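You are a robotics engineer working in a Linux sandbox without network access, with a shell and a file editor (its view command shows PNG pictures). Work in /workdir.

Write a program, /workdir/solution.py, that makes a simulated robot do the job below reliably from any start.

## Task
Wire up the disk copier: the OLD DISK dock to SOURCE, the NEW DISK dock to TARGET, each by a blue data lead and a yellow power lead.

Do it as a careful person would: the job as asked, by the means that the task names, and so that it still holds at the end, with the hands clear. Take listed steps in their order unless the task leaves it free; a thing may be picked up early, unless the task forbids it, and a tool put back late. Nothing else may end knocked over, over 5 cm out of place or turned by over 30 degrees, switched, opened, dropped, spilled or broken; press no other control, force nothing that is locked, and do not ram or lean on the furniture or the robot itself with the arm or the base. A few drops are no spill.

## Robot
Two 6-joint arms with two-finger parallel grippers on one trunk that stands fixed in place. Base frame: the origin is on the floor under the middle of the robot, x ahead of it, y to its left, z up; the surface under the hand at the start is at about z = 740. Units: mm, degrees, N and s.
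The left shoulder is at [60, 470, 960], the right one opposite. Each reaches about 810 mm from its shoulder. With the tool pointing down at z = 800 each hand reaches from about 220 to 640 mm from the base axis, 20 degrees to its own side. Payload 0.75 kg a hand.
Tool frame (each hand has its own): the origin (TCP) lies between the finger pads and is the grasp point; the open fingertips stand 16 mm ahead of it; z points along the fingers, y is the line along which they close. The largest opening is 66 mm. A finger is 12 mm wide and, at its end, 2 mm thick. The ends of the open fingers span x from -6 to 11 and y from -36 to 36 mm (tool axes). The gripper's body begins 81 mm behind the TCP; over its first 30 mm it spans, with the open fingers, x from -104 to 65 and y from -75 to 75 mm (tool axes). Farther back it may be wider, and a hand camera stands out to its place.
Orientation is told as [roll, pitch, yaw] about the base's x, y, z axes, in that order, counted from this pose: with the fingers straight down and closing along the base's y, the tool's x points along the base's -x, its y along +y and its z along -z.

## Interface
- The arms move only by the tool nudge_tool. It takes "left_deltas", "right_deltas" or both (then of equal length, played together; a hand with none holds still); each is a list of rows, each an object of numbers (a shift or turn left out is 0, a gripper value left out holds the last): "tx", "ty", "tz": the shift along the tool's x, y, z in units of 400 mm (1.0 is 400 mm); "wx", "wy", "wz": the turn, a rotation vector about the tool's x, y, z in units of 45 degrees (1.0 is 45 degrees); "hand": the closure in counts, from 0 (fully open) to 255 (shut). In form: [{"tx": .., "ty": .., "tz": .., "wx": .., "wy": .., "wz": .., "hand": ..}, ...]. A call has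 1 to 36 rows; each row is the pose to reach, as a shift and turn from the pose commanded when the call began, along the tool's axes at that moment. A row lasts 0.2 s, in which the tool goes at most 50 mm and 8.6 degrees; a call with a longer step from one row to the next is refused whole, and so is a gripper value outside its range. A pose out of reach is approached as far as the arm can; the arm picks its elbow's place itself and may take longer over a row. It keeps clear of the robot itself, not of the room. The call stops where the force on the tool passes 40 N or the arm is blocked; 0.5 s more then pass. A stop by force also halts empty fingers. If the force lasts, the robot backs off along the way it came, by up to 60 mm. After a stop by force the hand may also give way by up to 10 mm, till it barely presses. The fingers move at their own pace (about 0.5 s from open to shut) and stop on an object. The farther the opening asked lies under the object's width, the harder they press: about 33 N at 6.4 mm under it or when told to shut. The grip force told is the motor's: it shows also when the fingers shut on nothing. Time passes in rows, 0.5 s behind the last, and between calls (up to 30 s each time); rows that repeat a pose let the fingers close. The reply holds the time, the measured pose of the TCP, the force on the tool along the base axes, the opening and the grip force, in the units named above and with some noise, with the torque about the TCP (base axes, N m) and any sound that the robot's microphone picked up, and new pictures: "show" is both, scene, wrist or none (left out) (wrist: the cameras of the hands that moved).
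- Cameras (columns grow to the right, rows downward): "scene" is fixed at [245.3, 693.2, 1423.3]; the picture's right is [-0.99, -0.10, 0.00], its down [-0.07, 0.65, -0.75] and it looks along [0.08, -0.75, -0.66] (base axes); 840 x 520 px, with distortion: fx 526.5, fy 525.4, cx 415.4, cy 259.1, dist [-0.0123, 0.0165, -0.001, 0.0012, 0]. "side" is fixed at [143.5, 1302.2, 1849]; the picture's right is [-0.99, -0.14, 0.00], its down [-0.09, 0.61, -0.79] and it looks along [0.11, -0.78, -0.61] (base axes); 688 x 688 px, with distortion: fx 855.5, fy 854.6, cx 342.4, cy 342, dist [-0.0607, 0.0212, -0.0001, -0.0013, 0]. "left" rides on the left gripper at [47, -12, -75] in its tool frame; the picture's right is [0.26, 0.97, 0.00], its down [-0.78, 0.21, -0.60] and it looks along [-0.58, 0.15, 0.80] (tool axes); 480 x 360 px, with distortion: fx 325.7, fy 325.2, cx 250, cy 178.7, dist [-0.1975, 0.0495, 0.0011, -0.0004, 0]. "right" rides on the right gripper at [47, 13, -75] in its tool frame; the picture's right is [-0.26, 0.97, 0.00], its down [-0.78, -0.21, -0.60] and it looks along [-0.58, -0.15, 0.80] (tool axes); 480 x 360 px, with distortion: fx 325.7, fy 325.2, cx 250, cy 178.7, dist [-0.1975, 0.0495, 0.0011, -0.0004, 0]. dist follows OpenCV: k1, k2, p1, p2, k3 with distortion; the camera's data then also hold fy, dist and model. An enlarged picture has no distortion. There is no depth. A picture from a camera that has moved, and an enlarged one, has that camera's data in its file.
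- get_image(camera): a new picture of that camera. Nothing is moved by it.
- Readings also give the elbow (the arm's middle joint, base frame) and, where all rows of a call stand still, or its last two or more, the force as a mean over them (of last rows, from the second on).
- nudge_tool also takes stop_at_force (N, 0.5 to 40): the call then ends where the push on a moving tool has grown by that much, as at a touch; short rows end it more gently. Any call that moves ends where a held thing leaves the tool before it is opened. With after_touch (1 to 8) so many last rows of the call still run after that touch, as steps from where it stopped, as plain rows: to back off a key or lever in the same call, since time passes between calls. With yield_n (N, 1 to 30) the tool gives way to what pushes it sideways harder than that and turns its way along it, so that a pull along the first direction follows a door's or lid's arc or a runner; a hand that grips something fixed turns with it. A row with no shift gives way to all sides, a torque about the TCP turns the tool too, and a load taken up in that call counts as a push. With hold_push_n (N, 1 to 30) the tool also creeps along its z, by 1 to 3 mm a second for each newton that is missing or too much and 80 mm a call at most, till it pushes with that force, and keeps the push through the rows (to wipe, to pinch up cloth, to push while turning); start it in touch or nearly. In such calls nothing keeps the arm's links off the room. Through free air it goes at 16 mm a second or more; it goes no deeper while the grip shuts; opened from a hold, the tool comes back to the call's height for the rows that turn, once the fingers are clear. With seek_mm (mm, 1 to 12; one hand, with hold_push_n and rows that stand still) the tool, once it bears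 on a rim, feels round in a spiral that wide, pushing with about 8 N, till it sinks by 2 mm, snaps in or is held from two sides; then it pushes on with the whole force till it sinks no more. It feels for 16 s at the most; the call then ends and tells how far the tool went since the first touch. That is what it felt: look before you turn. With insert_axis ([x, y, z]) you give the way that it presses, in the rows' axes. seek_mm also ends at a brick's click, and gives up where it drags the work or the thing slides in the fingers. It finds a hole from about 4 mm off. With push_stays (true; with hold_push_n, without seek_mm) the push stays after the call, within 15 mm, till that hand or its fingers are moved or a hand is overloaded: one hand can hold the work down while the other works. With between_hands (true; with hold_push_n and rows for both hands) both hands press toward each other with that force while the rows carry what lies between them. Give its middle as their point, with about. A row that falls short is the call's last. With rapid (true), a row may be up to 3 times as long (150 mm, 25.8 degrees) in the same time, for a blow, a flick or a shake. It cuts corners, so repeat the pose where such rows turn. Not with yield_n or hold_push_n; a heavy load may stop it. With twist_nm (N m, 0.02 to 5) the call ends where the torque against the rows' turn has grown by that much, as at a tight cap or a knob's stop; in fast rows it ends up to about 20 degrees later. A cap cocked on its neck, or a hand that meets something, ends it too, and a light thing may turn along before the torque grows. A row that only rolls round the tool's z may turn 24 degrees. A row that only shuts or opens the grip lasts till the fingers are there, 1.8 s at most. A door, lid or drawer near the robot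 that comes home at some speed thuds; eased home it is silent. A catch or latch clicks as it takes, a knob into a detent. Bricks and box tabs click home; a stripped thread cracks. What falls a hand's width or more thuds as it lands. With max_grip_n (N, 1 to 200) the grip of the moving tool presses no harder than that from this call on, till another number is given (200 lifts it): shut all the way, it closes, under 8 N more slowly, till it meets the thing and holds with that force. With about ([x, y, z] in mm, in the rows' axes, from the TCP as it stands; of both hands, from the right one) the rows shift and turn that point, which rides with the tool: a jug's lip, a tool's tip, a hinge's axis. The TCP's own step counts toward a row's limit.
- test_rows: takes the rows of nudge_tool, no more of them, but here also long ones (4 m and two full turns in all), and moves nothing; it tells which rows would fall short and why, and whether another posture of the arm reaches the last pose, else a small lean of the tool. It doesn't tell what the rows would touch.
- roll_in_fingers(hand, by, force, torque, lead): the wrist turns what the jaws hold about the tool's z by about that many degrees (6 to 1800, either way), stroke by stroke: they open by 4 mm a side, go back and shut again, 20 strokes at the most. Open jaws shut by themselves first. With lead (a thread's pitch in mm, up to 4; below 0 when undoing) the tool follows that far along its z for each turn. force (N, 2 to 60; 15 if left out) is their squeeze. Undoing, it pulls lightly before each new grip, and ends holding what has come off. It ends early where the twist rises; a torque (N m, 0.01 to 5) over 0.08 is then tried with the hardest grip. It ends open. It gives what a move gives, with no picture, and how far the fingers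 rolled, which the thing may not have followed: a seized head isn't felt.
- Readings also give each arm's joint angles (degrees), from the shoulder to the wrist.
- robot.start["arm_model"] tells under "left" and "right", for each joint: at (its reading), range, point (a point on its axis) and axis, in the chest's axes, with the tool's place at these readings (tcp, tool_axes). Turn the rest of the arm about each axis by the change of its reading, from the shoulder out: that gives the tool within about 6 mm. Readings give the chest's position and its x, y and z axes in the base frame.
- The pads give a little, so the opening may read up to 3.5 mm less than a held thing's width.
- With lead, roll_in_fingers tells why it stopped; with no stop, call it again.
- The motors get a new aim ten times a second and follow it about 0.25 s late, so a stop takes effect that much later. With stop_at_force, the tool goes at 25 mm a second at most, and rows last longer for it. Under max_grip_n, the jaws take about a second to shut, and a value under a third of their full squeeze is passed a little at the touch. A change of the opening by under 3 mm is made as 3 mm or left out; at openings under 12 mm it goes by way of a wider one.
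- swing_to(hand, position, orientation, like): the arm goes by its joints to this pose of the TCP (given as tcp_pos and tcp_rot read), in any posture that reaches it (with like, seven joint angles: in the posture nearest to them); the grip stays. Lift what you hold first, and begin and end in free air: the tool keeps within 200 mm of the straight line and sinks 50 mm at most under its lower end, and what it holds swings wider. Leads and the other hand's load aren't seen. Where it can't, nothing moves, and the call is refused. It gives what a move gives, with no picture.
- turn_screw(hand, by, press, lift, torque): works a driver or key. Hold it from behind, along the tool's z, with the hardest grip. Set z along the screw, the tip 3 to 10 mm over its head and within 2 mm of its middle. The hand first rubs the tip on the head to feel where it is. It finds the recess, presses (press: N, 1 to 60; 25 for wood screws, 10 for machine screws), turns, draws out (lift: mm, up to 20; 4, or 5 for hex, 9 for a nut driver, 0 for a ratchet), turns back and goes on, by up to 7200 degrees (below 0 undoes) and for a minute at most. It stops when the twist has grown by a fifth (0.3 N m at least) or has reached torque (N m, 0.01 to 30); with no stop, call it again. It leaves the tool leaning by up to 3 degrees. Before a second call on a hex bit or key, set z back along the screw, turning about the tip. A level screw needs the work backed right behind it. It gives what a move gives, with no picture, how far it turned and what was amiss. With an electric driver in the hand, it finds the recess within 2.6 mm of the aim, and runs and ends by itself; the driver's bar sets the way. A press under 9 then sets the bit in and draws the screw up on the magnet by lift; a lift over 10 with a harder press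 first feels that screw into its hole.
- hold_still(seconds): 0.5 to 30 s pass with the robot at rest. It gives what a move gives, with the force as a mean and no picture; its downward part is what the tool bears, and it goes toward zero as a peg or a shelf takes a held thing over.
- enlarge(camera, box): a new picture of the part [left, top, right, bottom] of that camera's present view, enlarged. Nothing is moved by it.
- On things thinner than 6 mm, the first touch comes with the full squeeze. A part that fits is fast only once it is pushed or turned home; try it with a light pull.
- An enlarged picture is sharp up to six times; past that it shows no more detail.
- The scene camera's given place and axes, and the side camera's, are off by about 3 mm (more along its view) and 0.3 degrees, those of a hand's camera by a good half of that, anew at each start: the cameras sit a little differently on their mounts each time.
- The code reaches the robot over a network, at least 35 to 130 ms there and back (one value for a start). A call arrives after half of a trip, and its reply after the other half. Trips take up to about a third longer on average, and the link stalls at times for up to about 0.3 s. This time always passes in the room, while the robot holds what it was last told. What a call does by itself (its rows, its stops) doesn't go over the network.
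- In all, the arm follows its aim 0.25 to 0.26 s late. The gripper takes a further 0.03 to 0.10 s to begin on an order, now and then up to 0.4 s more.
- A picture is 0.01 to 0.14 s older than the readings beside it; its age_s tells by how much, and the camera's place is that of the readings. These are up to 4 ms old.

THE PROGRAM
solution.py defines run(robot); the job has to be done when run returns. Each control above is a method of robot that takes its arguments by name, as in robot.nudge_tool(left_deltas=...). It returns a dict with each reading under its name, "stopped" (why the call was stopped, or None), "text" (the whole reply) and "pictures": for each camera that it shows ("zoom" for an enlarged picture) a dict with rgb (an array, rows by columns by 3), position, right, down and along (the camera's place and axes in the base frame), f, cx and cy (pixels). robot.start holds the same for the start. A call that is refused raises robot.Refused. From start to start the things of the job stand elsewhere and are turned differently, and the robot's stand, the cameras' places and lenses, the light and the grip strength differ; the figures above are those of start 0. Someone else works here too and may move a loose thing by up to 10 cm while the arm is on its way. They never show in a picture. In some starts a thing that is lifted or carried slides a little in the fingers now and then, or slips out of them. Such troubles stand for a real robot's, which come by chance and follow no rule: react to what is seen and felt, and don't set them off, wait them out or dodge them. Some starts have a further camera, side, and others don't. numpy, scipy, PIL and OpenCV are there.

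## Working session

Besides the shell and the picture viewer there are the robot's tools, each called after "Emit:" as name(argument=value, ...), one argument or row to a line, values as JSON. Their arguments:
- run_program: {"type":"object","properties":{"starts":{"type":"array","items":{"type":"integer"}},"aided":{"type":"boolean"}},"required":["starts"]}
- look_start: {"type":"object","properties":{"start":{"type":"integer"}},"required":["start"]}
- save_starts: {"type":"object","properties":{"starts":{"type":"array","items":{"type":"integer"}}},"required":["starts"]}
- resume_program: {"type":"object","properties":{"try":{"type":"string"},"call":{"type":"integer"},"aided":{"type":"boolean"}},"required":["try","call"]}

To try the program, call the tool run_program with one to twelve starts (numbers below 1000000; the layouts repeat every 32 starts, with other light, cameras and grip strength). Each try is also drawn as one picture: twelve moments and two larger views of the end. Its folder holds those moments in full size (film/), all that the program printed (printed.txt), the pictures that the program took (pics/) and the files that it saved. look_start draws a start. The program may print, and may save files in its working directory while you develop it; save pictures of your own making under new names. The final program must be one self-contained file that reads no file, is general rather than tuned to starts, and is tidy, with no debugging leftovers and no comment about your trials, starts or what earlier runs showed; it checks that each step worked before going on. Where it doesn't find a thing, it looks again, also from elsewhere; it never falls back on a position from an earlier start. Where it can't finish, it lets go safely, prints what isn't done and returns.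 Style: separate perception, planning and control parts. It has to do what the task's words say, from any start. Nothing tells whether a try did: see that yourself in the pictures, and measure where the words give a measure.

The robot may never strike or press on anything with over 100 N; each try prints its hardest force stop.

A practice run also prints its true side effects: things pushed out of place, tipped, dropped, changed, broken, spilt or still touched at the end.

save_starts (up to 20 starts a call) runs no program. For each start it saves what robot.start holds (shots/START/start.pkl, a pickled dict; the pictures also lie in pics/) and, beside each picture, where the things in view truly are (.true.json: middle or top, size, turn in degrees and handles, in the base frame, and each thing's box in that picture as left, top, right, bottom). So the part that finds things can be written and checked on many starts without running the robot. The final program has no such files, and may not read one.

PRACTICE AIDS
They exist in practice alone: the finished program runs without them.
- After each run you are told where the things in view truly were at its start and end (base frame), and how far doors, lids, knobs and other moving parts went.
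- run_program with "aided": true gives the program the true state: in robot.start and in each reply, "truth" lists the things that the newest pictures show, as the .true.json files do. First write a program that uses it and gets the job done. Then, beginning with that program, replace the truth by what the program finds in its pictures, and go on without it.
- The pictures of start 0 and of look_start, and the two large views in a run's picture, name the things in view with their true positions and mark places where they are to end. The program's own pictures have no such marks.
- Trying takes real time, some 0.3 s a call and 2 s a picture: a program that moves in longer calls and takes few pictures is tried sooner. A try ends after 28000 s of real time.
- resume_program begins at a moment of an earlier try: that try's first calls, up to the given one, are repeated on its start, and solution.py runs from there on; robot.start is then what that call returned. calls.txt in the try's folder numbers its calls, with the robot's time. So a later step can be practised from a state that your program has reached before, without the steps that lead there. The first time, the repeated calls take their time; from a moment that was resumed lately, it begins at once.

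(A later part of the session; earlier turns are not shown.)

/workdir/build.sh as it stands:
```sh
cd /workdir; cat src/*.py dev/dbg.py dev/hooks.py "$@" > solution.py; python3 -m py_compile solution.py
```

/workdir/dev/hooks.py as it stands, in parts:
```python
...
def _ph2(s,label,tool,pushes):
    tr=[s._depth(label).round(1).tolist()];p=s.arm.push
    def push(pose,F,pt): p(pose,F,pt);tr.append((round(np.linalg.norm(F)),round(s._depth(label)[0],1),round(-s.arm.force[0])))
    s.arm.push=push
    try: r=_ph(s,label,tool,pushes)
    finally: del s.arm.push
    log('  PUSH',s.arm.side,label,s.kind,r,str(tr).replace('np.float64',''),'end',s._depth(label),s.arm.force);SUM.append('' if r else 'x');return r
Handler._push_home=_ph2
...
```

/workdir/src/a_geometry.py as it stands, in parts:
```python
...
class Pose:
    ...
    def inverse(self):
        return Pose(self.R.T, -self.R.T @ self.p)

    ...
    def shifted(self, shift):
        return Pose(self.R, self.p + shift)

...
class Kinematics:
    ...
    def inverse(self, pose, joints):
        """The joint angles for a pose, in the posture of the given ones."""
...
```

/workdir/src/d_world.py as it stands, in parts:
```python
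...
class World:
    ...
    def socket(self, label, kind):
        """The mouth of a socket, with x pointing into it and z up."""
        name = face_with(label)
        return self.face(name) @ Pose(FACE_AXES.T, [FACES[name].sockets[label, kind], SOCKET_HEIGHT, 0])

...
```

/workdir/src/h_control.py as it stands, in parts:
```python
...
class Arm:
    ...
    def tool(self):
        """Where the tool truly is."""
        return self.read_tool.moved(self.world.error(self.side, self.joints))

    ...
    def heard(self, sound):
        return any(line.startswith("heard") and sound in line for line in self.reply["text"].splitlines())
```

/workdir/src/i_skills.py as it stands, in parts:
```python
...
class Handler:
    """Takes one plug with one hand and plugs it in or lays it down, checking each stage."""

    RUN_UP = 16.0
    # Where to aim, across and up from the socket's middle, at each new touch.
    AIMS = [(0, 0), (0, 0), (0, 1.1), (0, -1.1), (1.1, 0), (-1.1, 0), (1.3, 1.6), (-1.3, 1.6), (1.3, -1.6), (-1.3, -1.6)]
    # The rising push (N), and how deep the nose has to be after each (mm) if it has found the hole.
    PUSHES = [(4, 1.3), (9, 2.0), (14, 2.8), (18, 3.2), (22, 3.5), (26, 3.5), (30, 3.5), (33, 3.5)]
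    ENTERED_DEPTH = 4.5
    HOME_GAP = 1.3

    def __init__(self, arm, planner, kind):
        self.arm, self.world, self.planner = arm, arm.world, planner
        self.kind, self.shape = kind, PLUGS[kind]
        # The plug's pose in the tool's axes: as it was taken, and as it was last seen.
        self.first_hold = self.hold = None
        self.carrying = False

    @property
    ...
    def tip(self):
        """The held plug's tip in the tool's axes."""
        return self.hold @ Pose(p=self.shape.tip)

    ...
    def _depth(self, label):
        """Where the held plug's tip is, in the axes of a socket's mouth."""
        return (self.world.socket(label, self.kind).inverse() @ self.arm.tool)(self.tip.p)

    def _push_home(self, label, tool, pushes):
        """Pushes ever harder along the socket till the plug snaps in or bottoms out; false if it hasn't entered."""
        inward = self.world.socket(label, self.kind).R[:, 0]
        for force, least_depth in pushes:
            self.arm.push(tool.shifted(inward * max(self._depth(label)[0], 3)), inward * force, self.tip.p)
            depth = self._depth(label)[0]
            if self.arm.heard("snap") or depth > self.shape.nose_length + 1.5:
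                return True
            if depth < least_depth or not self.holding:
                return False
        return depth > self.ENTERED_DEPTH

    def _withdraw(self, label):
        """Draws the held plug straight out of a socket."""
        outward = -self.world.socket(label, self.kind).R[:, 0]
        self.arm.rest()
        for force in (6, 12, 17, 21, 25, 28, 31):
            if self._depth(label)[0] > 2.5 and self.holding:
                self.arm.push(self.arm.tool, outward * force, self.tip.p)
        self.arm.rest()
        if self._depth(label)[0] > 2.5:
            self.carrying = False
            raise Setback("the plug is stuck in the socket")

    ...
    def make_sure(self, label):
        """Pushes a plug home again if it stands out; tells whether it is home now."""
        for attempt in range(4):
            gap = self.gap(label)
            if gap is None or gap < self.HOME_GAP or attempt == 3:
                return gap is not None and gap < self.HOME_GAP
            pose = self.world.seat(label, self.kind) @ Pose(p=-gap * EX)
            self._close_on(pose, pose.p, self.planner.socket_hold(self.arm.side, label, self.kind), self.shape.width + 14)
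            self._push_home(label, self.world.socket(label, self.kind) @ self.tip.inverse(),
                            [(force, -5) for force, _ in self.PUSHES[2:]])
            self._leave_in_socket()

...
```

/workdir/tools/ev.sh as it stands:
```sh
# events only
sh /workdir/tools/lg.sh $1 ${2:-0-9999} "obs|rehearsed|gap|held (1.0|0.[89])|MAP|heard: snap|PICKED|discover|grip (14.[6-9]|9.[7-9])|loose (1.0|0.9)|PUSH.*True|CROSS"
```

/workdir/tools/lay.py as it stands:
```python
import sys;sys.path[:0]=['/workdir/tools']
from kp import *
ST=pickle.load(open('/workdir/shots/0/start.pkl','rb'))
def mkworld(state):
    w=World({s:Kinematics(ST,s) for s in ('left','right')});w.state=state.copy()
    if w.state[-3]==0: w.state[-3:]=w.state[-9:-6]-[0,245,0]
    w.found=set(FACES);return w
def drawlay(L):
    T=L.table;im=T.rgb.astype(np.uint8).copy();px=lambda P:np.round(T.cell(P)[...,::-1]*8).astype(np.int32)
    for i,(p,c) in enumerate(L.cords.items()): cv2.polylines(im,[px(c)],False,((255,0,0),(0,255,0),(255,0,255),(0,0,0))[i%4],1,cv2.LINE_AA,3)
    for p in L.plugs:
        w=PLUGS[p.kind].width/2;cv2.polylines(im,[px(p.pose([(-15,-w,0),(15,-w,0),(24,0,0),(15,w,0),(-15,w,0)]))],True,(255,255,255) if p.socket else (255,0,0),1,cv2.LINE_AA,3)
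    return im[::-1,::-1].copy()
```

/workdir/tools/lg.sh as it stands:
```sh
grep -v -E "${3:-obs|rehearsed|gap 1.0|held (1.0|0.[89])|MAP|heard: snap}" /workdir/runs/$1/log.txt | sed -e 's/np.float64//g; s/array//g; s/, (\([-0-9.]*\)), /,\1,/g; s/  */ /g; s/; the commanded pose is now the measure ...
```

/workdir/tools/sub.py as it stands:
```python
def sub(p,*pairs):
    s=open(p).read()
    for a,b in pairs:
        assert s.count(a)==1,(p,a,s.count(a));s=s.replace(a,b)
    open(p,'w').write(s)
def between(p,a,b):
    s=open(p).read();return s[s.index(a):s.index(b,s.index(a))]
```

```bash
cd /workdir && for s in 12 13 16 24; do echo == $s; sh tools/ev.sh 021_start$s; done
```

```text
== 12
48 STEP (1.5, 'power', ([414., 221., 746.]), 0, 'left', 'OLD DISK', None, ([ 2.7, 0. , 13.8]),26.0,29.0)
92 STEP (0.0, 'power', ([430., 101., 746.]), 0, 'left', 'SOURCE', None, ([ 2.7, 0. , 13.8]),26.0,29.0)
136 STEP (1.5, 'data', ([434., 146., 745.]), 0, 'left', 'OLD DISK', None, ([ 2.9, 0. , 14.2]),26.0,34.0)
179 STEP (1.46, 'data', ([465., 35., 745.]), 0, 'left', 'SOURCE', None, ([-3.7, 0. , 19.8]),36.0,34.0)
186 SAY Trying again: something is in the fingers' way
199 STEP (2.3, 'power', ([ 354., -121., 746.]), 0, 'right', 'TARGET', None, ([ 2.7, 0. , 13.8]),26.0,29.0)
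208 STEP (1.5, 'power', ([ 352., -119., 746.]), 0, 'right', 'TARGET', None, ([ 2.7, 0. , 13.8]),26.0,29.0)
252 STEP (0.0, 'power', ([ 348., -241., 746.]), 0, 'right', 'NEW DISK', None, ([ 2.7, 0. , 13.8]),26.0,29.0)
293 STEP (1.5, 'data', ([387., -24., 745.]), 0, 'right', 'TARGET', None, ([ 2.9, 0. , 14.2]),26.0,34.0)
334 STEP (0.16, 'data', ([ 442., -130., 745.]), 0, 'right', 'NEW DISK', None, ([ 3. , 0. , 14.5]),31.0,34.0)
376 STEP (2.33, 'data', ([466., 40., 745.]), 0, 'left', 'SOURCE', None, ([-3.7, 0. , 19.8]),36.0,23.0)
385 STEP (2.5, 'data', ([466., 37., 745.]), 0, 'left', 'SOURCE', (([426., 18., 745.]), 0), ([-10.3, 0. , 24.2]),35.0,34.0)
409 STEP (0.0, 'data', ([438., 12., 745.]), 0, 'left', 'SOURCE', None, ([ 2.9, 0. , 14.2]),26.0,34.0)
488 ! ['stopped in row 2 (left hand): the force on the tool passed its limit at 40 N (the readings are from after the stop)']
521 SAY All four leads are plugged in.
== 13
50 STEP (1.88, 'power', ([414., 212., 746.]), 0, 'left', 'SOURCE', None, ([ 2.7, 0. , 13.8]),26.0,29.0)
58 grip 10.1 33.3 [-5.8 4.2 6.8]
96 STEP (0.0, 'power', ([360., 315., 746.]), 0, 'left', 'OLD DISK', None, ([ 2.7, 0. , 13.8]),26.0,29.0)
140 STEP (4.09, 'data', ([410., -12., 745.]), 0, 'right', 'TARGET', None, ([ 2.9, 0. , 14.2]),26.0,34.0)
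151 STEP (3.27, 'data', ([412., -10., 745.]), 0, 'right', 'TARGET', None, ([ 2.9, 0. , 14.2]),26.0,34.0)
196 STEP (0.22, 'data', ([ 387., -126., 745.]), 0, 'right', 'NEW DISK', None, ([ 2.9, 0. , 14.2]),26.0,34.0)
212 SAY Trying again: held like this, the plug can't go in
231 STEP (0.0, 'data', ([ 435., -276., 745.]), 0, 'right', 'NEW DISK', None, ([ 2.9, 0. , 14.2]),26.0,34.0)
274 STEP (3.08, 'data', ([431., 35., 745.]), 0, 'left', 'OLD DISK', (([431., 163., 745.]), 0), ([ 0.5, 0. , 14.7]),20.0,34.0)
283 STEP (2.28, 'data', ([429., 33., 745.]), 0, 'left', 'OLD DISK', (([431., 163., 745.]), 0), ([ 0.5, 0. , 14.7]),20.0,34.0)
305 STEP (3.21, 'data', ([435., 163., 745.]), 0, 'left', 'OLD DISK', None, ([ 2.9, 0. , 14.2]),26.0,34.0)
349 STEP (0.13, 'data', ([435., 6., 745.]), 0, 'left', 'SOURCE', None, ([ 2.9, 0. , 13.9]),21.0,34.0)
393 STEP (3.2, 'power', ([ 348., -295., 746.]), 0, 'right', 'NEW DISK', None, ([ 2.7, 0. , 13.8]),26.0,29.0)
402 STEP (2.42, 'power', ([ 350., -295., 746.]), 0, 'right', 'NEW DISK', None, ([ 2.7, 0. , 13.8]),26.0,29.0)
450 STEP (1.69, 'power', ([ 384., -180., 746.]), 0, 'right', 'TARGET', None, ([-4. , 0. , 19.4]),36.0,23.0)
458 grip 10.1 32.6 [-3.4 -3.8 6. ]
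530 SAY All four leads are plugged in.
== 16
50 STEP (1.51, 'power', ([413., 160., 746.]), 0, 'left', 'SOURCE', None, ([ 2.7, 0. , 13.8]),26.0,29.0)
94 STEP (0.0, 'power', ([447., 272., 746.]), 0, 'left', 'OLD DISK', None, ([ 2.7, 0. , 13.8]),26.0,29.0)
112 held 0.78 [ 1.57 0.22 14.28] [ 0. 26.5 0.1]
117 held 0.73 [ 1.65 0.19 14.21] [ 0.1 26.7 0.1]
143 STEP (3.8, 'data', ([434., 4., 745.]), 0, 'left', 'TARGET', None, ([ 2.9, 0. , 14.2]),26.0,34.0)
154 STEP (3.0, 'data', ([437., 6., 745.]), 0, 'left', 'TARGET', None, ([ 2.9, 0. , 14.2]),26.0,34.0)
163 grip 15.0 33.0 [-2.3 3. 0.6]
199 STEP (0.0, 'data', ([ 446., -116., 745.]), 0, 'right', 'NEW DISK', None, ([ 2.9, 0. , 14.2]),26.0,34.0)
208 grip 15.0 32.6 [2.3 2.1 0.3]
226 PUSH right NEW DISK data False [[1.3, 2.1, -0.5], (4,1.5,11), (9,1.6,14)] end [ 1.63 1.77 -0.58] [-13.8 -0.5 3.1]
254 STEP (3.33, 'data', ([440., 77., 745.]), 0, 'left', 'OLD DISK', (([427., 201., 745.]), 0), ([ 1.1, 0. , 16.2]),35.0,34.0)
263 STEP (2.42, 'data', ([438., 75., 745.]), 0, 'left', 'OLD DISK', (([427., 201., 745.]), 0), ([ 1.1, 0. , 16.2]),35.0,34.0)
272 grip 15.0 33.2 [-0.8 2.4 1. ]
287 STEP (2.74, 'data', ([458., -36., 745.]), 0, 'left', 'SOURCE', None, ([ 2.9, 0. , 14.2]),26.0,23.0)
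291 loose 0.76 None None
295 SEARCH 0.76 [-2.39 3.61 0.32] [ 8.8 -0.59 -1.55]
300 grip 15.0 32.8 [-1.1 0.4 1. ]
321 PUSH left SOURCE data False [[0.1, -0.9, 0.4], (4,2.1,8), (9,2.8,11), (14,2.9,18), (18,3.1,20)] end [ 3.08 -1.06 0.14] [-20.1 -0.1 2.2]
350 STEP (0.02, 'data', ([424., 204., 745.]), 0, 'left', 'OLD DISK', None, ([ 2.9, 0. , 14.2]),26.0,34.0)
359 grip 15.0 32.8 [-2.2 1.4 -0.3]
377 PUSH left OLD DISK data False [[1.1, -1.7, -1.8], (4,1.1,12)] end [ 1.1 -1.78 -2. ] [-11.6 0.6 1.8]
406 STEP (2.46, 'power', ([ 365., -145., 746.]), 0, 'right', 'TARGET', None, ([ 0.5, 0. , 14.9]),26.0,29.0)
415 STEP (1.53, 'power', ([ 364., -144., 746.]), 0, 'right', 'TARGET', None, ([ 2.7, 0. , 13.8]),26.0,29.0)
457 STEP (0.0, 'power', ([ 405., -252., 746.]), 0, 'right', 'NEW DISK', None, ([ 2.7, 0. , 13.8]),26.0,29.0)
534 SAY All four leads are plugged in.
== 24
48 STEP (2.26, 'power', ([391., 278., 746.]), 0, 'left', 'SOURCE', None, ([ 2.7, 0. , 13.8]),26.0,29.0)
90 STEP (1.25, 'power', ([431., 382., 746.]), 0, 'left', 'OLD DISK', (([373., 265., 746.]), 0), ([-7.4, 0. , 21.5]),35.0,29.0)
113 STEP (0.0, 'power', ([376., 264., 746.]), 0, 'left', 'OLD DISK', None, ([ 2.7, 0. , 13.8]),26.0,29.0)
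154 STEP (1.5, 'data', ([315., 75., 745.]), 0, 'left', 'SOURCE', None, ([ 2.9, 0. , 14.2]),26.0,34.0)
177 PUSH left SOURCE data False [[0.7, -0.9, 0.2], (4,1.3,8)] end [ 1.28 -0.47 0.05] [-7.7 4.5 4.8]
205 STEP (0.11, 'data', ([365., 185., 745.]), 0, 'left', 'OLD DISK', None, ([ 2.9, 0. , 14.2]),26.0,34.0)
248 STEP (2.52, 'power', ([ 323., -167., 746.]), 0, 'right', 'TARGET', None, ([ 2.8, 0. , 14.1]),31.0,29.0)
257 STEP (1.72, 'power', ([ 325., -166., 746.]), 0, 'right', 'TARGET', None, ([ 2.8, 0. , 14.1]),31.0,29.0)
298 STEP (0.0, 'power', ([ 391., -260., 746.]), 0, 'right', 'NEW DISK', None, ([ 2.7, 0. , 13.8]),26.0,29.0)
340 STEP (1.5, 'data', ([320., 20., 745.]), 0, 'left', 'TARGET', None, ([ 2.9, 0. , 14.2]),26.0,34.0)
384 STEP (0.0, 'data', ([365., -89., 745.]), 0, 'right', 'NEW DISK', None, ([ 2.9, 0. , 14.2]),26.0,34.0)
462 SAY All four leads are plugged in.
```

```bash
cd /workdir && sh tools/lg.sh 021_start12 176-199 "zzz"; echo ...;  sh tools/lg.sh 021_start12 376-521 "obs"; echo; sh tools/lg.sh 021_start13 196-231 "zzz"
```

```text
179 MAP left {'data': ([42, 213, 226], [(23, 384), (14, 344)]), 'power': ([37, 171, 212], [(25, 396), (12, 352)])} 11 [('d', 386, -28, 25, 1.3), ('d', 465, 35, -20, 1.3), ('d', 441, -134, 20, 1.29), (
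179 CROSS [ 260. -121. 742.] lower data [387. -29. 745.]
179 STEP (1.46, 'data', ([465., 35., 745.]), 0, 'left', 'SOURCE', None, ([-3.7, 0. , 19.8]),36.0,34.0)
183 loose 1.0 [-1.59 1.91 -0.14] [0.42 0.04 1.4 ]
185 rehearsed [-1.67 -0.89 -0.29] trim [3.21 3.89 0.1 0.11 0.01 0.52] q [ 56. 44. 88. -54. 26. 75.]
186 SAY Trying again: something is in the fingers' way
199 MAP left {'data': ([30, 213, 215], [(16, 384), (14, 352)]), 'power': ([67, 212, 227], [(25, 396), (11, 348)])} 9 [('d', 440, -132, 25, 1.3), ('d', 385, -25, 25, 1.3), ('d', 466, 37, -25, 1.29), ('
199 CROSS [ 261. -116. 742.] lower data [ 441. -132. 745.]
199 STEP (2.3, 'power', ([ 354., -121., 746.]), 0, 'right', 'TARGET', None, ([ 2.7, 0. , 13.8]),26.0,29.0)
...
376 MAP right {'data': ([43, 220, 223], [(23, 400), (14, 408)]), 'power': ([48, 217, 231], [(31, 400), (17, 396)])} 150 [('d', 466, 39, -20, 1.3)]
376 STEP (2.33, 'data', ([466., 40., 745.]), 0, 'left', 'SOURCE', None, ([-3.7, 0. , 19.8]),36.0,23.0)
385 MAP left {'data': ([30, 212, 216], [(16, 384), (13, 404)]), 'power': ([78, 236, 254], [(24, 396), (20, 396)])} 34 [('d', 466, 37, -25, 1.3)]
385 STEP (2.5, 'data', ([466., 37., 745.]), 0, 'left', 'SOURCE', (([426., 18., 745.]), 0), ([-10.3, 0. , 24.2]),35.0,34.0)
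389 loose 1.0 [-2. 0.66 0. ] [0.22 0.18 1.06]
391 rehearsed [-0.74 -0.71 0.09] trim [ 1.46 2.61 -0.03 0.16 -0.1 0.47] q [ 55. 42. 91. -51. 21. 67.]
394 grip 14.7 33.2 [-0.4 -0.3 -0.6]
395 PICKED (2.5, 'data', ([464., 38., 745.]), 0, 'left', 'SOURCE', (([426., 18., 745.]), 0), ([-10.3, 0. , 24.2]),35.0,34.0)
409 MAP left {'data': ([40, 213, 226], [(20, 388), (14, 404)]), 'power': ([78, 236, 255], [(23, 396), (21, 396)])} 19 [('d', 437, 12, -25, 1.3)]
409 STEP (0.0, 'data', ([438., 12., 745.]), 0, 'left', 'SOURCE', None, ([ 2.9, 0. , 14.2]),26.0,34.0)
413 loose 1.0 [-1.65 1.11 0.6 ] [0. 3.31 1.52]
415 rehearsed [-0.66 -0.21 0.34] trim [ 0.64 2.56 0.67 -0.09 -0.34 0.22] q [ 56. 48. 73. -20. 40. 38.]
417 grip 14.7 33.0 [-3. 2.7 2.6]
418 PICKED (0.0, 'data', ([436., 13., 746.]), 0, 'left', 'SOURCE', None, ([ 2.9, 0. , 14.2]),26.0,34.0)
419 held 0.84 [ 3.73 0.3 12.96] [-0.1 26.6 0.1]
421 held 0.85 [ 3.84 0.24 12.83] [-0.1 25.9 0.1]
425 held 0.84 [ 3.95 0.23 13. ] [-0. 23.1 0.1]
427 rehearsed [-0.24 0.79 -0.03] trim [ 1.64 0.22 2.93 -0.33 -0.56 0.1 ] q [ 54. 55. 54. -24. 58. 58.]
430 held 0.84 [ 3.96 0.21 12.97] [-0. 23.1 0.1]
435 ! ['heard: snap']
435 PUSH left SOURCE data True [[1.1, -1.0, 0.4], (4,1.4,12), (9,4.8,11), (14,7.8,16), (18,9.8,24)] end [ 9.77 0.99 -0.04] [-24.5 8.2 0.3]
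442 gap 1.0 data -0.38
451 MAP left {'data': ([39, 214, 225], [(19, 404), (14, 404)]), 'power': ([58, 221, 238], [(38, 376), (21, 396)])} 19 []
456 gap 0.99 data -0.05
460 gap 0.98 power 0.74
464 gap 0.93 power 0.04
468 gap 1.0 data -0.25
474 gap 1.0 data -0.4
478 gap 0.97 power 1.4
480 rehearsed [1.08 0.16 0.77] trim [0.05 2.66 0.29 0.33 0.01 0.41] q [ 51. 44. 73. -29. 48. 61.]
482 grip 9.8 33.3 [-5. 3.7 0.5]
488 ! ['stopped in row 2 (left hand): the force on the tool passed its limit at 40 N (the readings are from after the stop)']
488 PUSH left SOURCE power True [[8.9, 0.6, 0.0], (14,9.2,18), (18,9.2,22), (22,9.4,26), (26,9.5,30), (30,9.7,36), (33,9.4,-2)] end [ 9.38 -0.01 -0.44] [ 1.8 -1. 2.5]
495 gap 0.99 power 0.84
499 gap 0.98 power 1.6
500 rehearsed [-0.17 -1.31 1.18] trim [ 0.17 1.31 -1.18 0.87 -0. 0.31] q [ 39. 28. 103. -33. 30. 57.]
502 grip 9.8 32.7 [-6.2 2.8 4.2]
508 PUSH left OLD DISK power True [[8.7, -0.3, 0.0], (14,9.3,18), (18,9.8,21), (22,9.9,25), (26,10.1,29), (30,10.2,33), (33,10.3,37)] end [10.28 1.31 -0.09] [-37.4 2. 3.1]
515 gap 0.98 power 0.37
519 gap 1.0 data -0.09
521 SAY All four leads are plugged in.

196 MAP right {'data': ([59, 135, 240], [(11, 372), (10, 360)]), 'power': ([20, 205, 210], [(10, 400), (10, 348)])} 157 [('d', 386, -125, -10, 1.29), ('d', 460, -82, 15, 1.29), ('d', 430, 33, 10, 1.29
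196 STEP (0.22, 'data', ([ 387., -126., 745.]), 0, 'right', 'NEW DISK', None, ([ 2.9, 0. , 14.2]),26.0,34.0)
200 loose 1.0 [-1.49 -1.93 -0.66] [-0.71 -1.21 0.28]
202 rehearsed [ 0.14 0.33 -0.01] trim [-1.26 -3.08 -0.21 -0.4 0.25 -0.33] q [ 57. 35. 102. -40. 42. 97.]
204 grip 14.8 32.4 [-3.1 -4. 3. ]
205 PICKED (0.22, 'data', ([ 385., -128., 744.]), -1, 'right', 'NEW DISK', None, ([ 2.9, 0. , 14.2]),26.0,34.0)
206 held 0.89 [ 3.71 -0.09 14.32] [ 0. 26.8 -0.2]
208 held 0.88 [ 3.77 -0.04 14.41] [ 0.1 23. 0.1]
211 obs {'new dock': 67} [ 0.62 8.42 2.75 2.52 -2.06 -0.52]
212 held 0.84 [ 3.85 0.01 14.48] [ 0. 20.2 0. ]
212 SAY Trying again: held like this, the plug can't go in
231 MAP right {'data': ([24, 138, 180], [(7, 376), (11, 352)]), 'power': ([24, 206, 214], [(9, 400), (14, 352)])} 116 [('d', 430, 34, 15, 1.3), ('d', 434, -276, -40, 1.29), ('d', 461, -82, 15, 1.29), 
231 STEP (0.0, 'data', ([ 435., -276., 745.]), 0, 'right', 'NEW DISK', None, ([ 2.9, 0. , 14.2]),26.0,34.0)
```

```bash
cd /workdir && cat tools/near.py tools/maps.py tools/seq.py tools/replan.py; ls tools; ls runs/021_start12; sed -n 478,495p runs/021_start12/calls.txt | cut -c1-250
```

```text
import sys;sys.path[:0]=['/workdir/tools']
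from lay import *
from PIL import Image
def outline(v,kind,pc,im,col=(255,0,0)):
    sh=PLUGS[kind]
    for part in (sh.body(),sh.boot()):
        h=cv2.convexHull(v.pixels(pc(part)).astype(np.float32));cv2.polylines(im,[np.int32(h*8)],True,col,1,cv2.LINE_AA,3)
def sheet(ims,cols=4,w=340):
    ims=[cv2.resize(i,(w,w*3//4),interpolation=cv2.INTER_AREA) for i in ims]
    while len(ims)%cols: ims.append(ims[0]*0)
    Image.fromarray(np.vstack([np.hstack(ims[i:i+cols]) for i in range(0,len(ims),cols)])).save('/workdir/v.png')
if __name__=='__main__':
  ims=[]
  for a in sys.argv[1:]:
    run,_,sel=a.partition(':');K={k['n']:k for k in kload(run) if k['tag']!='map' and 'view' in k}
    for n in map(int,sel.split(',')):
        k=K[n];v=k['view'];im=v.rgb.copy()
        if k['tag']=='loose' and k['pose']: outline(v,k['kind'],k['cam'].inverse()@k['pose'],im)
        if k['tag']=='held': outline(v,k['kind'],v.mount.inverse()@(k['pose'] or k['prior']),im,(255,0,0) if k['pose'] else (0,255,0))
        if k['tag']=='gap': outline(v,k['kind'],k['cam'].inverse()@k['seat'],im)
        cv2.putText(im,str(n),(4,40),0,1.2,(255,0,0),2);ims.append(im)
  sheet(ims)
import sys;sys.path[:0]=['/workdir/tools']
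from lay import *
from PIL import Image
run=sys.argv[1];idx=[int(a) for a in sys.argv[2:]]
M=[k for k in kload(run) if k['tag']=='map'];ims=[]
for i in idx:
    m=M[i];w=mkworld(m['state']);L=Layout(TableMap(list(zip(m['views'],m['cams']))),w)
    print(i,m['n'],L.choices);ims.append(drawlay(L))
Image.fromarray(np.vstack(ims)).save('/workdir/v.png')
import sys;sys.path[:0]=['/workdir/tools']
from lay import *
from PIL import Image
ims=[]
for a in sys.argv[1:]:
    run,_,sel=a.partition(':');M=[k for k in kload(run) if k['tag']=='map']
    for i in ([int(x) for x in sel.split(',')] if sel else range(len(M))):
        m=M[i];T=TableMap(list(zip(m['views'],m['cams'])));im=T.rgb.astype(np.uint8)[::-1,::-1][10:370,70:950]
        im=cv2.resize(im,None,fx=.55,fy=.55,interpolation=cv2.INTER_AREA);cv2.putText(im,f'{run[-7:]} {i} n{m["n"]}',(2,192),0,.4,(255,0,0));ims.append(im)
while len(ims)%3: ims.append(ims[0]*0)
Image.fromarray(np.vstack([np.hstack(ims[i:i+3]) for i in range(0,len(ims),3)])).save('/workdir/v.png')
import sys,time;sys.path[:0]=['/workdir/tools']
from near import *
def ang(H): return np.round(turn_vector(H.R@turn(EY*np.pi))/DEG,1)
def st(r): return r and (round(float(r.cost),2),r.plug.kind,r.plug.pose.p.round().tolist()[:2],r.side,r.label,r.spot and (r.spot.p.round().tolist()[:2],round(np.arctan2(r.spot.R[1,0],r.spot.R[0,0])/DEG)),r.hold.p.round(1).tolist(),float(ang(r.hold)[1]),r.opening)
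for a in sys.argv[1:]:
    run,_,sel=a.partition(':');M=[k for k in kload(run) if k['tag']=='map']
    for i in ([int(x) for x in sel.split(',')] if sel else range(len(M))):
        m=M[i];w=mkworld(m['state']);L=Layout(TableMap(list(zip(m['views'],m['cams']))),w);t=time.time()
        print(run,i,st(Planner(w).next_step(L,LINKS[m['views'][0].side=='right'])),round(time.time()-t,1))
allmaps.py
block.py
col.py
cordshape.py
cross.py
drift.py
ev.sh
fing.py
fingfit.py
fingfit2.py
geo.py
heldstat.py
kin.py
kp.py
lay.py
lg.sh
maps.py
mont.py
near.py
plot.py
replan.py
seq.py
settle.py
srch.py
sub.py
calls.pkl
calls.txt
film
film.png
keep.pkl
log.txt
pics
printed.txt
solution.py
478 584.3 s enlarge
479 586.5 s nudge_tool
480 588.7 s nudge_tool
481 591.0 s nudge_tool
482 592.2 s nudge_tool
483 593.8 s nudge_tool
484 594.7 s nudge_tool
485 595.7 s nudge_tool
486 596.6 s nudge_tool
487 597.6 s nudge_tool
488 598.9 s nudge_tool
489 599.8 s nudge_tool
490 601.0 s nudge_tool
491 602.3 s nudge_tool
492 603.6 s nudge_tool
493 604.9 s hold_still
494 604.9 s get_image
495 605.2 s enlarge
```

```bash
cd /workdir && for r in runs/019* runs/02[01]*; do echo $r $(grep -E "^[0-9]+ +gap" $r/log.txt | awk '{printf "%s%s ", substr($4,1,1), $5}'); done; cat runs/021_start12/printed.txt; python3 tools/near.py 021_start12:460,464,478,495,499,515 021_start13:208,212
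```

```text
runs/019_start1 p-0.47 p-0.21 d-0.76 d-1.21 d-0.3 d-0.41 p-0.42 p0.73 d0.08 p0.74 p0.19 d0.18 d0.22 p0.05 p0.22 d-0.87
runs/019_start3 p-0.02 p0.19 p0.03 p0.39 d-0.64 d-0.99 d-0.92 d-0.35 d-0.84 p0.29 p0.13 d0.0 d0.02 p-0.12 p0.18 d-0.08
runs/020_start10 p0.79 p-0.01 d-1.55 d-0.39 d-0.38 d-0.28 p0.11 p0.54 d-0.21 p0.48 p1.06 d1.01 d0.31 p0.64 p0.11 d-1.06
runs/020_start12 p-0.37 p-0.05 d-0.75 d-0.58 p0.54 p-0.21 d-1.51 d-1.73 d-1.53 p0.06 p1.46 p0.63 d0.09 d-0.17 p0.07 p0.04 d-1.23
runs/020_start2 d-0.51 d-0.05 p0.16 p-0.07 p0.19 p-0.25 d-0.51 d-0.51 d-0.32 p0.02 p0.83 d-0.37 d0.31 p0.69 p-0.44 d-0.12
runs/020_start24 d-0.37 d-0.94 d-0.63 d-0.54 p-0.22 p0.01 p-0.07 p-0.63 d-0.01 p0.35 p0.09 d0.14 d-0.27 p0.13 p-0.55 d0.31
runs/020_start31 d-0.98 d-0.56 p0.2 p-0.05 d-0.82 d-0.87 p0.93 p0.95 d-0.32 p0.38 p-0.1 d0.07 d0.71 p0.79 p1.17 d-0.13
runs/020_start8 p-0.51 p-0.05 d-0.62 d-0.89 p0.07 p-0.03 d-0.5 d-0.5 d-0.3 p0.35 p0.76 d-0.49 d0.16 p0.14 p-0.03 d-1.07
runs/021_start12 p1.06 p-0.25 d-0.14 p-0.39 p0.28 d-0.97 d-0.09 d-0.38 d-0.05 p0.74 p0.04 d-0.25 d-0.4 p1.4 p0.84 p1.6 p0.37 d-0.09
runs/021_start13 p-0.55 p-0.25 d-0.54 d-0.36 d-0.38 d-0.59 p-0.11 p-0.41 d-0.09 p0.14 p-0.46 d-0.05 d-0.55 p0.18 p0.16 d0.41
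runs/021_start14 p0.17 p1.23 d0.38 d-0.64 p-0.45 p0.93 d-1.01 d-0.36 d-0.14 p1.12 p0.01 d-0.27 d0.96 p1.08 p1.44 p0.03 d-0.71
runs/021_start16 p0.07 p-0.73 d-0.86 d-0.74 d-0.29 d-0.9 p-0.13 p0.82 d0.72 p0.93 p0.07 d0.59 d0.1 p0.32 p0.12 d-0.95
runs/021_start24 p-0.04 p0.21 d-0.56 d-0.62 p-0.34 p-0.13 d-0.67 d-0.88 d-0.8 p0.17 p0.04 d0.1 d-0.07 p0.21 p0.39 d-0.54
runs/021_start9 d-0.9 d-0.89 p0.19 p0.39 p-0.26 p0.31 d0.58 d-0.69 d-0.74 p0.5 p0.02 d1.05 d-0.15 p0.32 p0.29 d-0.06
Trying again: something is in the fingers' way
All four leads are plugged in.
pO pS dO pT pN dT dN dm dS real 720 s
```

View /workdir/v.png

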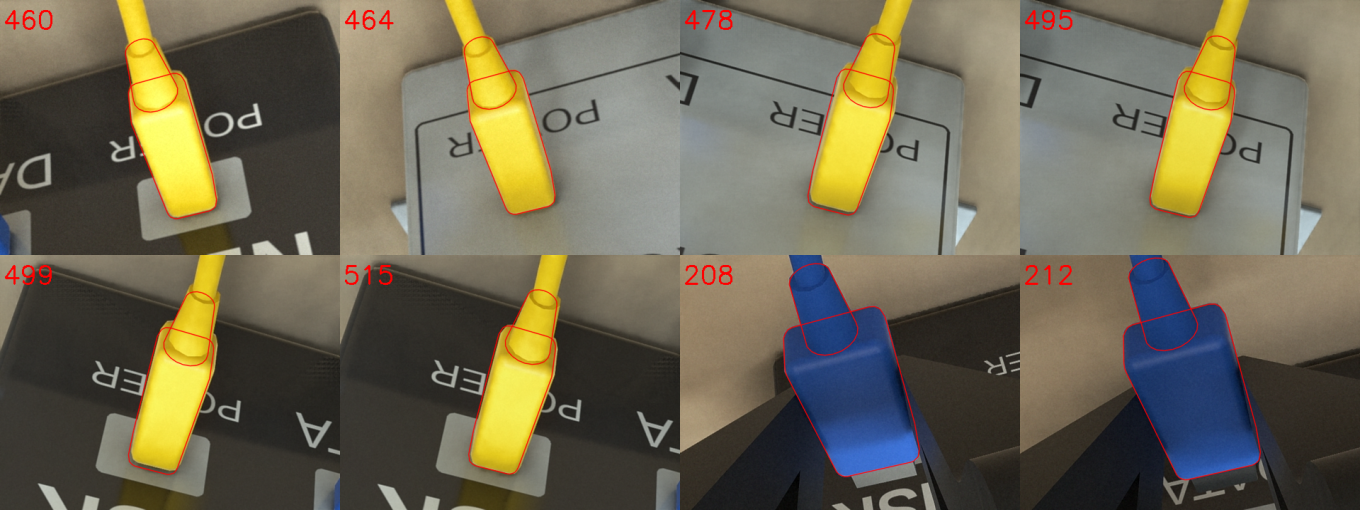

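```bash
cd /workdir && for r in 021_start12 021_start14 020_start31 021_start16; do echo == $r; grep -E "PUSH.*power True|gap .* power|snap" runs/$r/log.txt | sed 's/np.float64//g' | awk '{ if ($0 ~ /snap/) {s="SNAP"} else {print s, $0; s=""} }' | cut -c1-190; done
```

```text
== 021_start12
SNAP 76   PUSH left OLD DISK power True [[2.0, 0.3, 0.2], (4, (3.1), 8), (9, (4.6), 12), (14, (5.5), 17), (18, (6.5), 18), (22, (9.4), 18)] end [ 9.4   1.   -0.03] [-18.1  -1.7  -3.7]
 83   gap 0.98 power 1.06
SNAP 120   PUSH left SOURCE power True [[1.8, 0.1, 0.2], (4, (3.0), 10), (9, (4.7), 14), (14, (5.7), 17), (18, (6.3), 23), (22, (6.9), 25), (26, (10.8), 28)] end [10.8   0.93  0.01] [-27.7  
 127   gap 1.0 power -0.25
SNAP 236   PUSH right TARGET power True [[1.6, 0.1, 0.2], (4, (2.8), 8), (9, (4.1), 10), (14, (5.3), 16), (18, (6.1), 21), (22, (6.6), 23), (26, (10.5), 24)] end [10.51 -0.77  0.53] [-24.   
 243   gap 0.99 power -0.39
SNAP 277   PUSH right NEW DISK power True [[3.1, -0.1, 0.5], (4, (3.8), 10), (9, (5.3), 10), (14, (6.6), 17), (18, (10.4), 17)] end [10.35 -0.61  0.52] [-16.8   0.1  -0.9]
 284   gap 0.99 power 0.28
SNAP 460   gap 0.98 power 0.74
 464   gap 0.93 power 0.04
 478   gap 0.97 power 1.4
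 488   PUSH left SOURCE power True [[8.9, 0.6, 0.0], (14, (9.2), 18), (18, (9.2), 22), (22, (9.4), 26), (26, (9.5), 30), (30, (9.7), 36), (33, (9.4), -2)] end [ 9.38 -0.01 -0.44] [ 1.8 -1.  
 495   gap 0.99 power 0.84
 499   gap 0.98 power 1.6
 508   PUSH left OLD DISK power True [[8.7, -0.3, 0.0], (14, (9.3), 18), (18, (9.8), 21), (22, (9.9), 25), (26, (10.1), 29), (30, (10.2), 33), (33, (10.3), 37)] end [10.28  1.31 -0.09] [-37.
 515   gap 0.98 power 0.37
== 021_start14
SNAP 77   PUSH left SOURCE power True [[1.7, -0.6, 0.8], (4, (3.1), 8), (9, (4.8), 10), (14, (5.5), 15), (18, (6.3), 22), (22, (9.1), 21)] end [ 9.13 -0.82  0.94] [-21.2   1.8  -2.5]
 84   gap 0.99 power 0.17
SNAP 122   PUSH left OLD DISK power True [[1.9, 0.2, -0.5], (4, (2.6), 8), (9, (4.1), 12), (14, (5.0), 15), (18, (5.7), 18), (22, (8.8), 18)] end [ 8.76 -0.21 -0.39] [-18.3  -0.7  -4.6]
 129   gap 0.99 power 1.23
SNAP 262   PUSH right TARGET power True [[2.0, 0.0, -0.5], (4, (3.1), 8), (9, (4.6), 12), (14, (5.1), 15), (18, (5.8), 19), (22, (7.2), 24), (26, (10.8), 26)] end [10.82 -0.47 -1.14] [-25.7 
 269   gap 0.98 power -0.45
SNAP 307   PUSH right NEW DISK power True [[2.1, -0.2, -0.0], (4, (3.8), 8), (9, (5.1), 12), (14, (6.3), 16), (18, (9.5), 16)] end [ 9.49  0.03 -0.02] [-16.2  -0.4  -1.4]
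 314   gap 0.93 power 0.93
SNAP 417   gap 0.94 power 1.12
 421   gap 0.81 power 0.01
 435   gap 1.0 power 1.08
 439   gap 0.99 power 1.44
 450   PUSH left OLD DISK power True [[8.9, 0.2, -0.0], (14, (9.9), 17), (18, (10.1), 20), (22, (10.1), 24), (26, (10.2), 30), (30, (10.4), 32), (33, (10.5), 34)] end [10.5  -0.69 -0.24] [-3
 457   gap 0.99 power 0.03
== 020_start31
SNAP 151   PUSH right NEW DISK power True [[2.1, 0.4, 0.3], (4, (3.3), 7), (9, (3.8), 12), (14, (4.9), 15), (18, (7.6), 14), (22, (10.0), 22)] end [9.97 0.65 0.59] [-21.8   0.1  -1.5]
 157   gap 0.94 power 0.2
SNAP 211   PUSH right TARGET power True [[1.3, 0.8, 0.7], (4, (2.0), 9), (9, (3.4), 15), (14, (3.9), 18), (18, (4.7), 20), (22, (7.3), 22), (26, (9.3), 30)] end [9.35 0.9  0.34] [-30.   -6.3
 217   gap 0.99 power -0.05
SNAP 455   PUSH left SOURCE power True [[1.8, 1.0, -2.1], (4, (3.1), 8), (9, (4.4), 9), (14, (5.6), 15), (18, (6.6), 18), (22, (7.3), 21), (26, (10.9), 21)] end [10.93  2.62 -1.15] [-20.9   
 461   gap 0.97 power 0.93
SNAP 495   PUSH left OLD DISK power True [[2.4, -0.2, 0.6], (4, (3.2), 13), (9, (3.8), 15), (14, (6.3), 17), (18, (8.1), 22)] end [8.09 1.15 0.69] [-21.9   2.3   4. ]
 501   gap 0.97 power 0.95
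 517   gap 0.81 power 0.38
 520   gap 0.79 power -0.1
 531   gap 0.99 power 0.79
 534   gap 0.97 power 1.17
== 021_start16
SNAP 76   PUSH left SOURCE power True [[1.2, -0.1, 0.0], (4, (2.4), 7), (9, (3.4), 10), (14, (5.3), 13), (18, (6.3), 18), (22, (10.6), 22)] end [10.6  -1.45 -0.53] [-22.5  -0.3  -3.1]
 83   gap 0.97 power 0.07
SNAP 125   PUSH left OLD DISK power True [[2.3, 0.3, 1.4], (4, (3.8), 10), (9, (4.4), 11), (14, (4.9), 15), (18, (5.3), 18), (22, (6.5), 23), (26, (6.8), 26), (30, (10.3), 27)] end [10.34 -0
 132   gap 0.91 power -0.73
SNAP 441   PUSH right TARGET power True [[2.6, 0.2, -0.2], (4, (4.0), 8), (9, (4.9), 15), (14, (6.0), 20), (18, (6.5), 22), (22, (11.2), 21)] end [11.25 -0.65 -0.54] [-20.9  -1.8  -0.6]
 448   gap 0.99 power -0.13
SNAP 482   PUSH right NEW DISK power True [[3.6, 0.2, -0.3], (4, (3.8), 7), (9, (5.7), 9), (14, (7.1), 17), (18, (10.2), 18)] end [10.22 -0.68 -0.27] [-17.8  -1.2  -1.4]
 489   gap 0.95 power 0.82
 506   gap 0.94 power 0.93
 510   gap 0.9 power 0.07
 524   gap 0.98 power 0.32
 528   gap 0.98 power 0.12
```

```bash
cd /workdir && python3 - <<'EOF'
import sys;sys.path.insert(0,'tools')
from sub import *
sub('src/i_skills.py',
(between('src/i_skills.py','    def _push_home(','    def _withdraw('),
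'''    def _push_home(self, label, tool, pushes):
        """Pushes ever harder along the socket till the plug snaps in and bottoms out; false if it hasn't entered."""
        inward = self.world.socket(label, self.kind).R[:, 0]

        def push(force):
            self.arm.push(tool.shifted(inward * max(self._depth(label)[0], 3)), inward * force, self.tip.p)
            return self._depth(label)[0]

        for force, least_depth in pushes:
            depth = push(force)
            if self.arm.heard("snap") or depth > self.shape.nose_length + 1.5:
                push(self.BOTTOMING_FORCE)
                return True
            if depth < least_depth or not self.holding:
                return False
        return depth > self.ENTERED_DEPTH

'''),
('''    ENTERED_DEPTH = 4.5
''','''    BOTTOMING_FORCE = 20
    ENTERED_DEPTH = 4.5
'''),
('''            if gap is None or gap < self.HOME_GAP or attempt == 3:
                return gap is not None and gap < self.HOME_GAP
''','''            home = gap is not None and gap < self.HOME_GAP + 0.3 * attempt
            if home or gap is None or attempt == 3:
                return home
'''),
('''            self._push_home(label, self.world.socket(label, self.kind) @ self.tip.inverse(),
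                            [(force, -5) for force, _ in self.PUSHES[2:]])
''','''            self._push_home(label, self.world.socket(label, self.kind) @ self.tip.inverse(),
                            [(force, -5) for force, _ in self.PUSHES[2:] if gap > self.SNAP_GAP or force < 25])
'''),
('''    HOME_GAP = 1.3
''','''    # A plug is home within the first gap (mm), and has yet to snap in if it stands out by more than the second.
    HOME_GAP, SNAP_GAP = 1.3, 1.8
'''))
EOF
sh build.sh && python3 -c "import solution" ; rm -f log.txt
```

```text
(no output)
```

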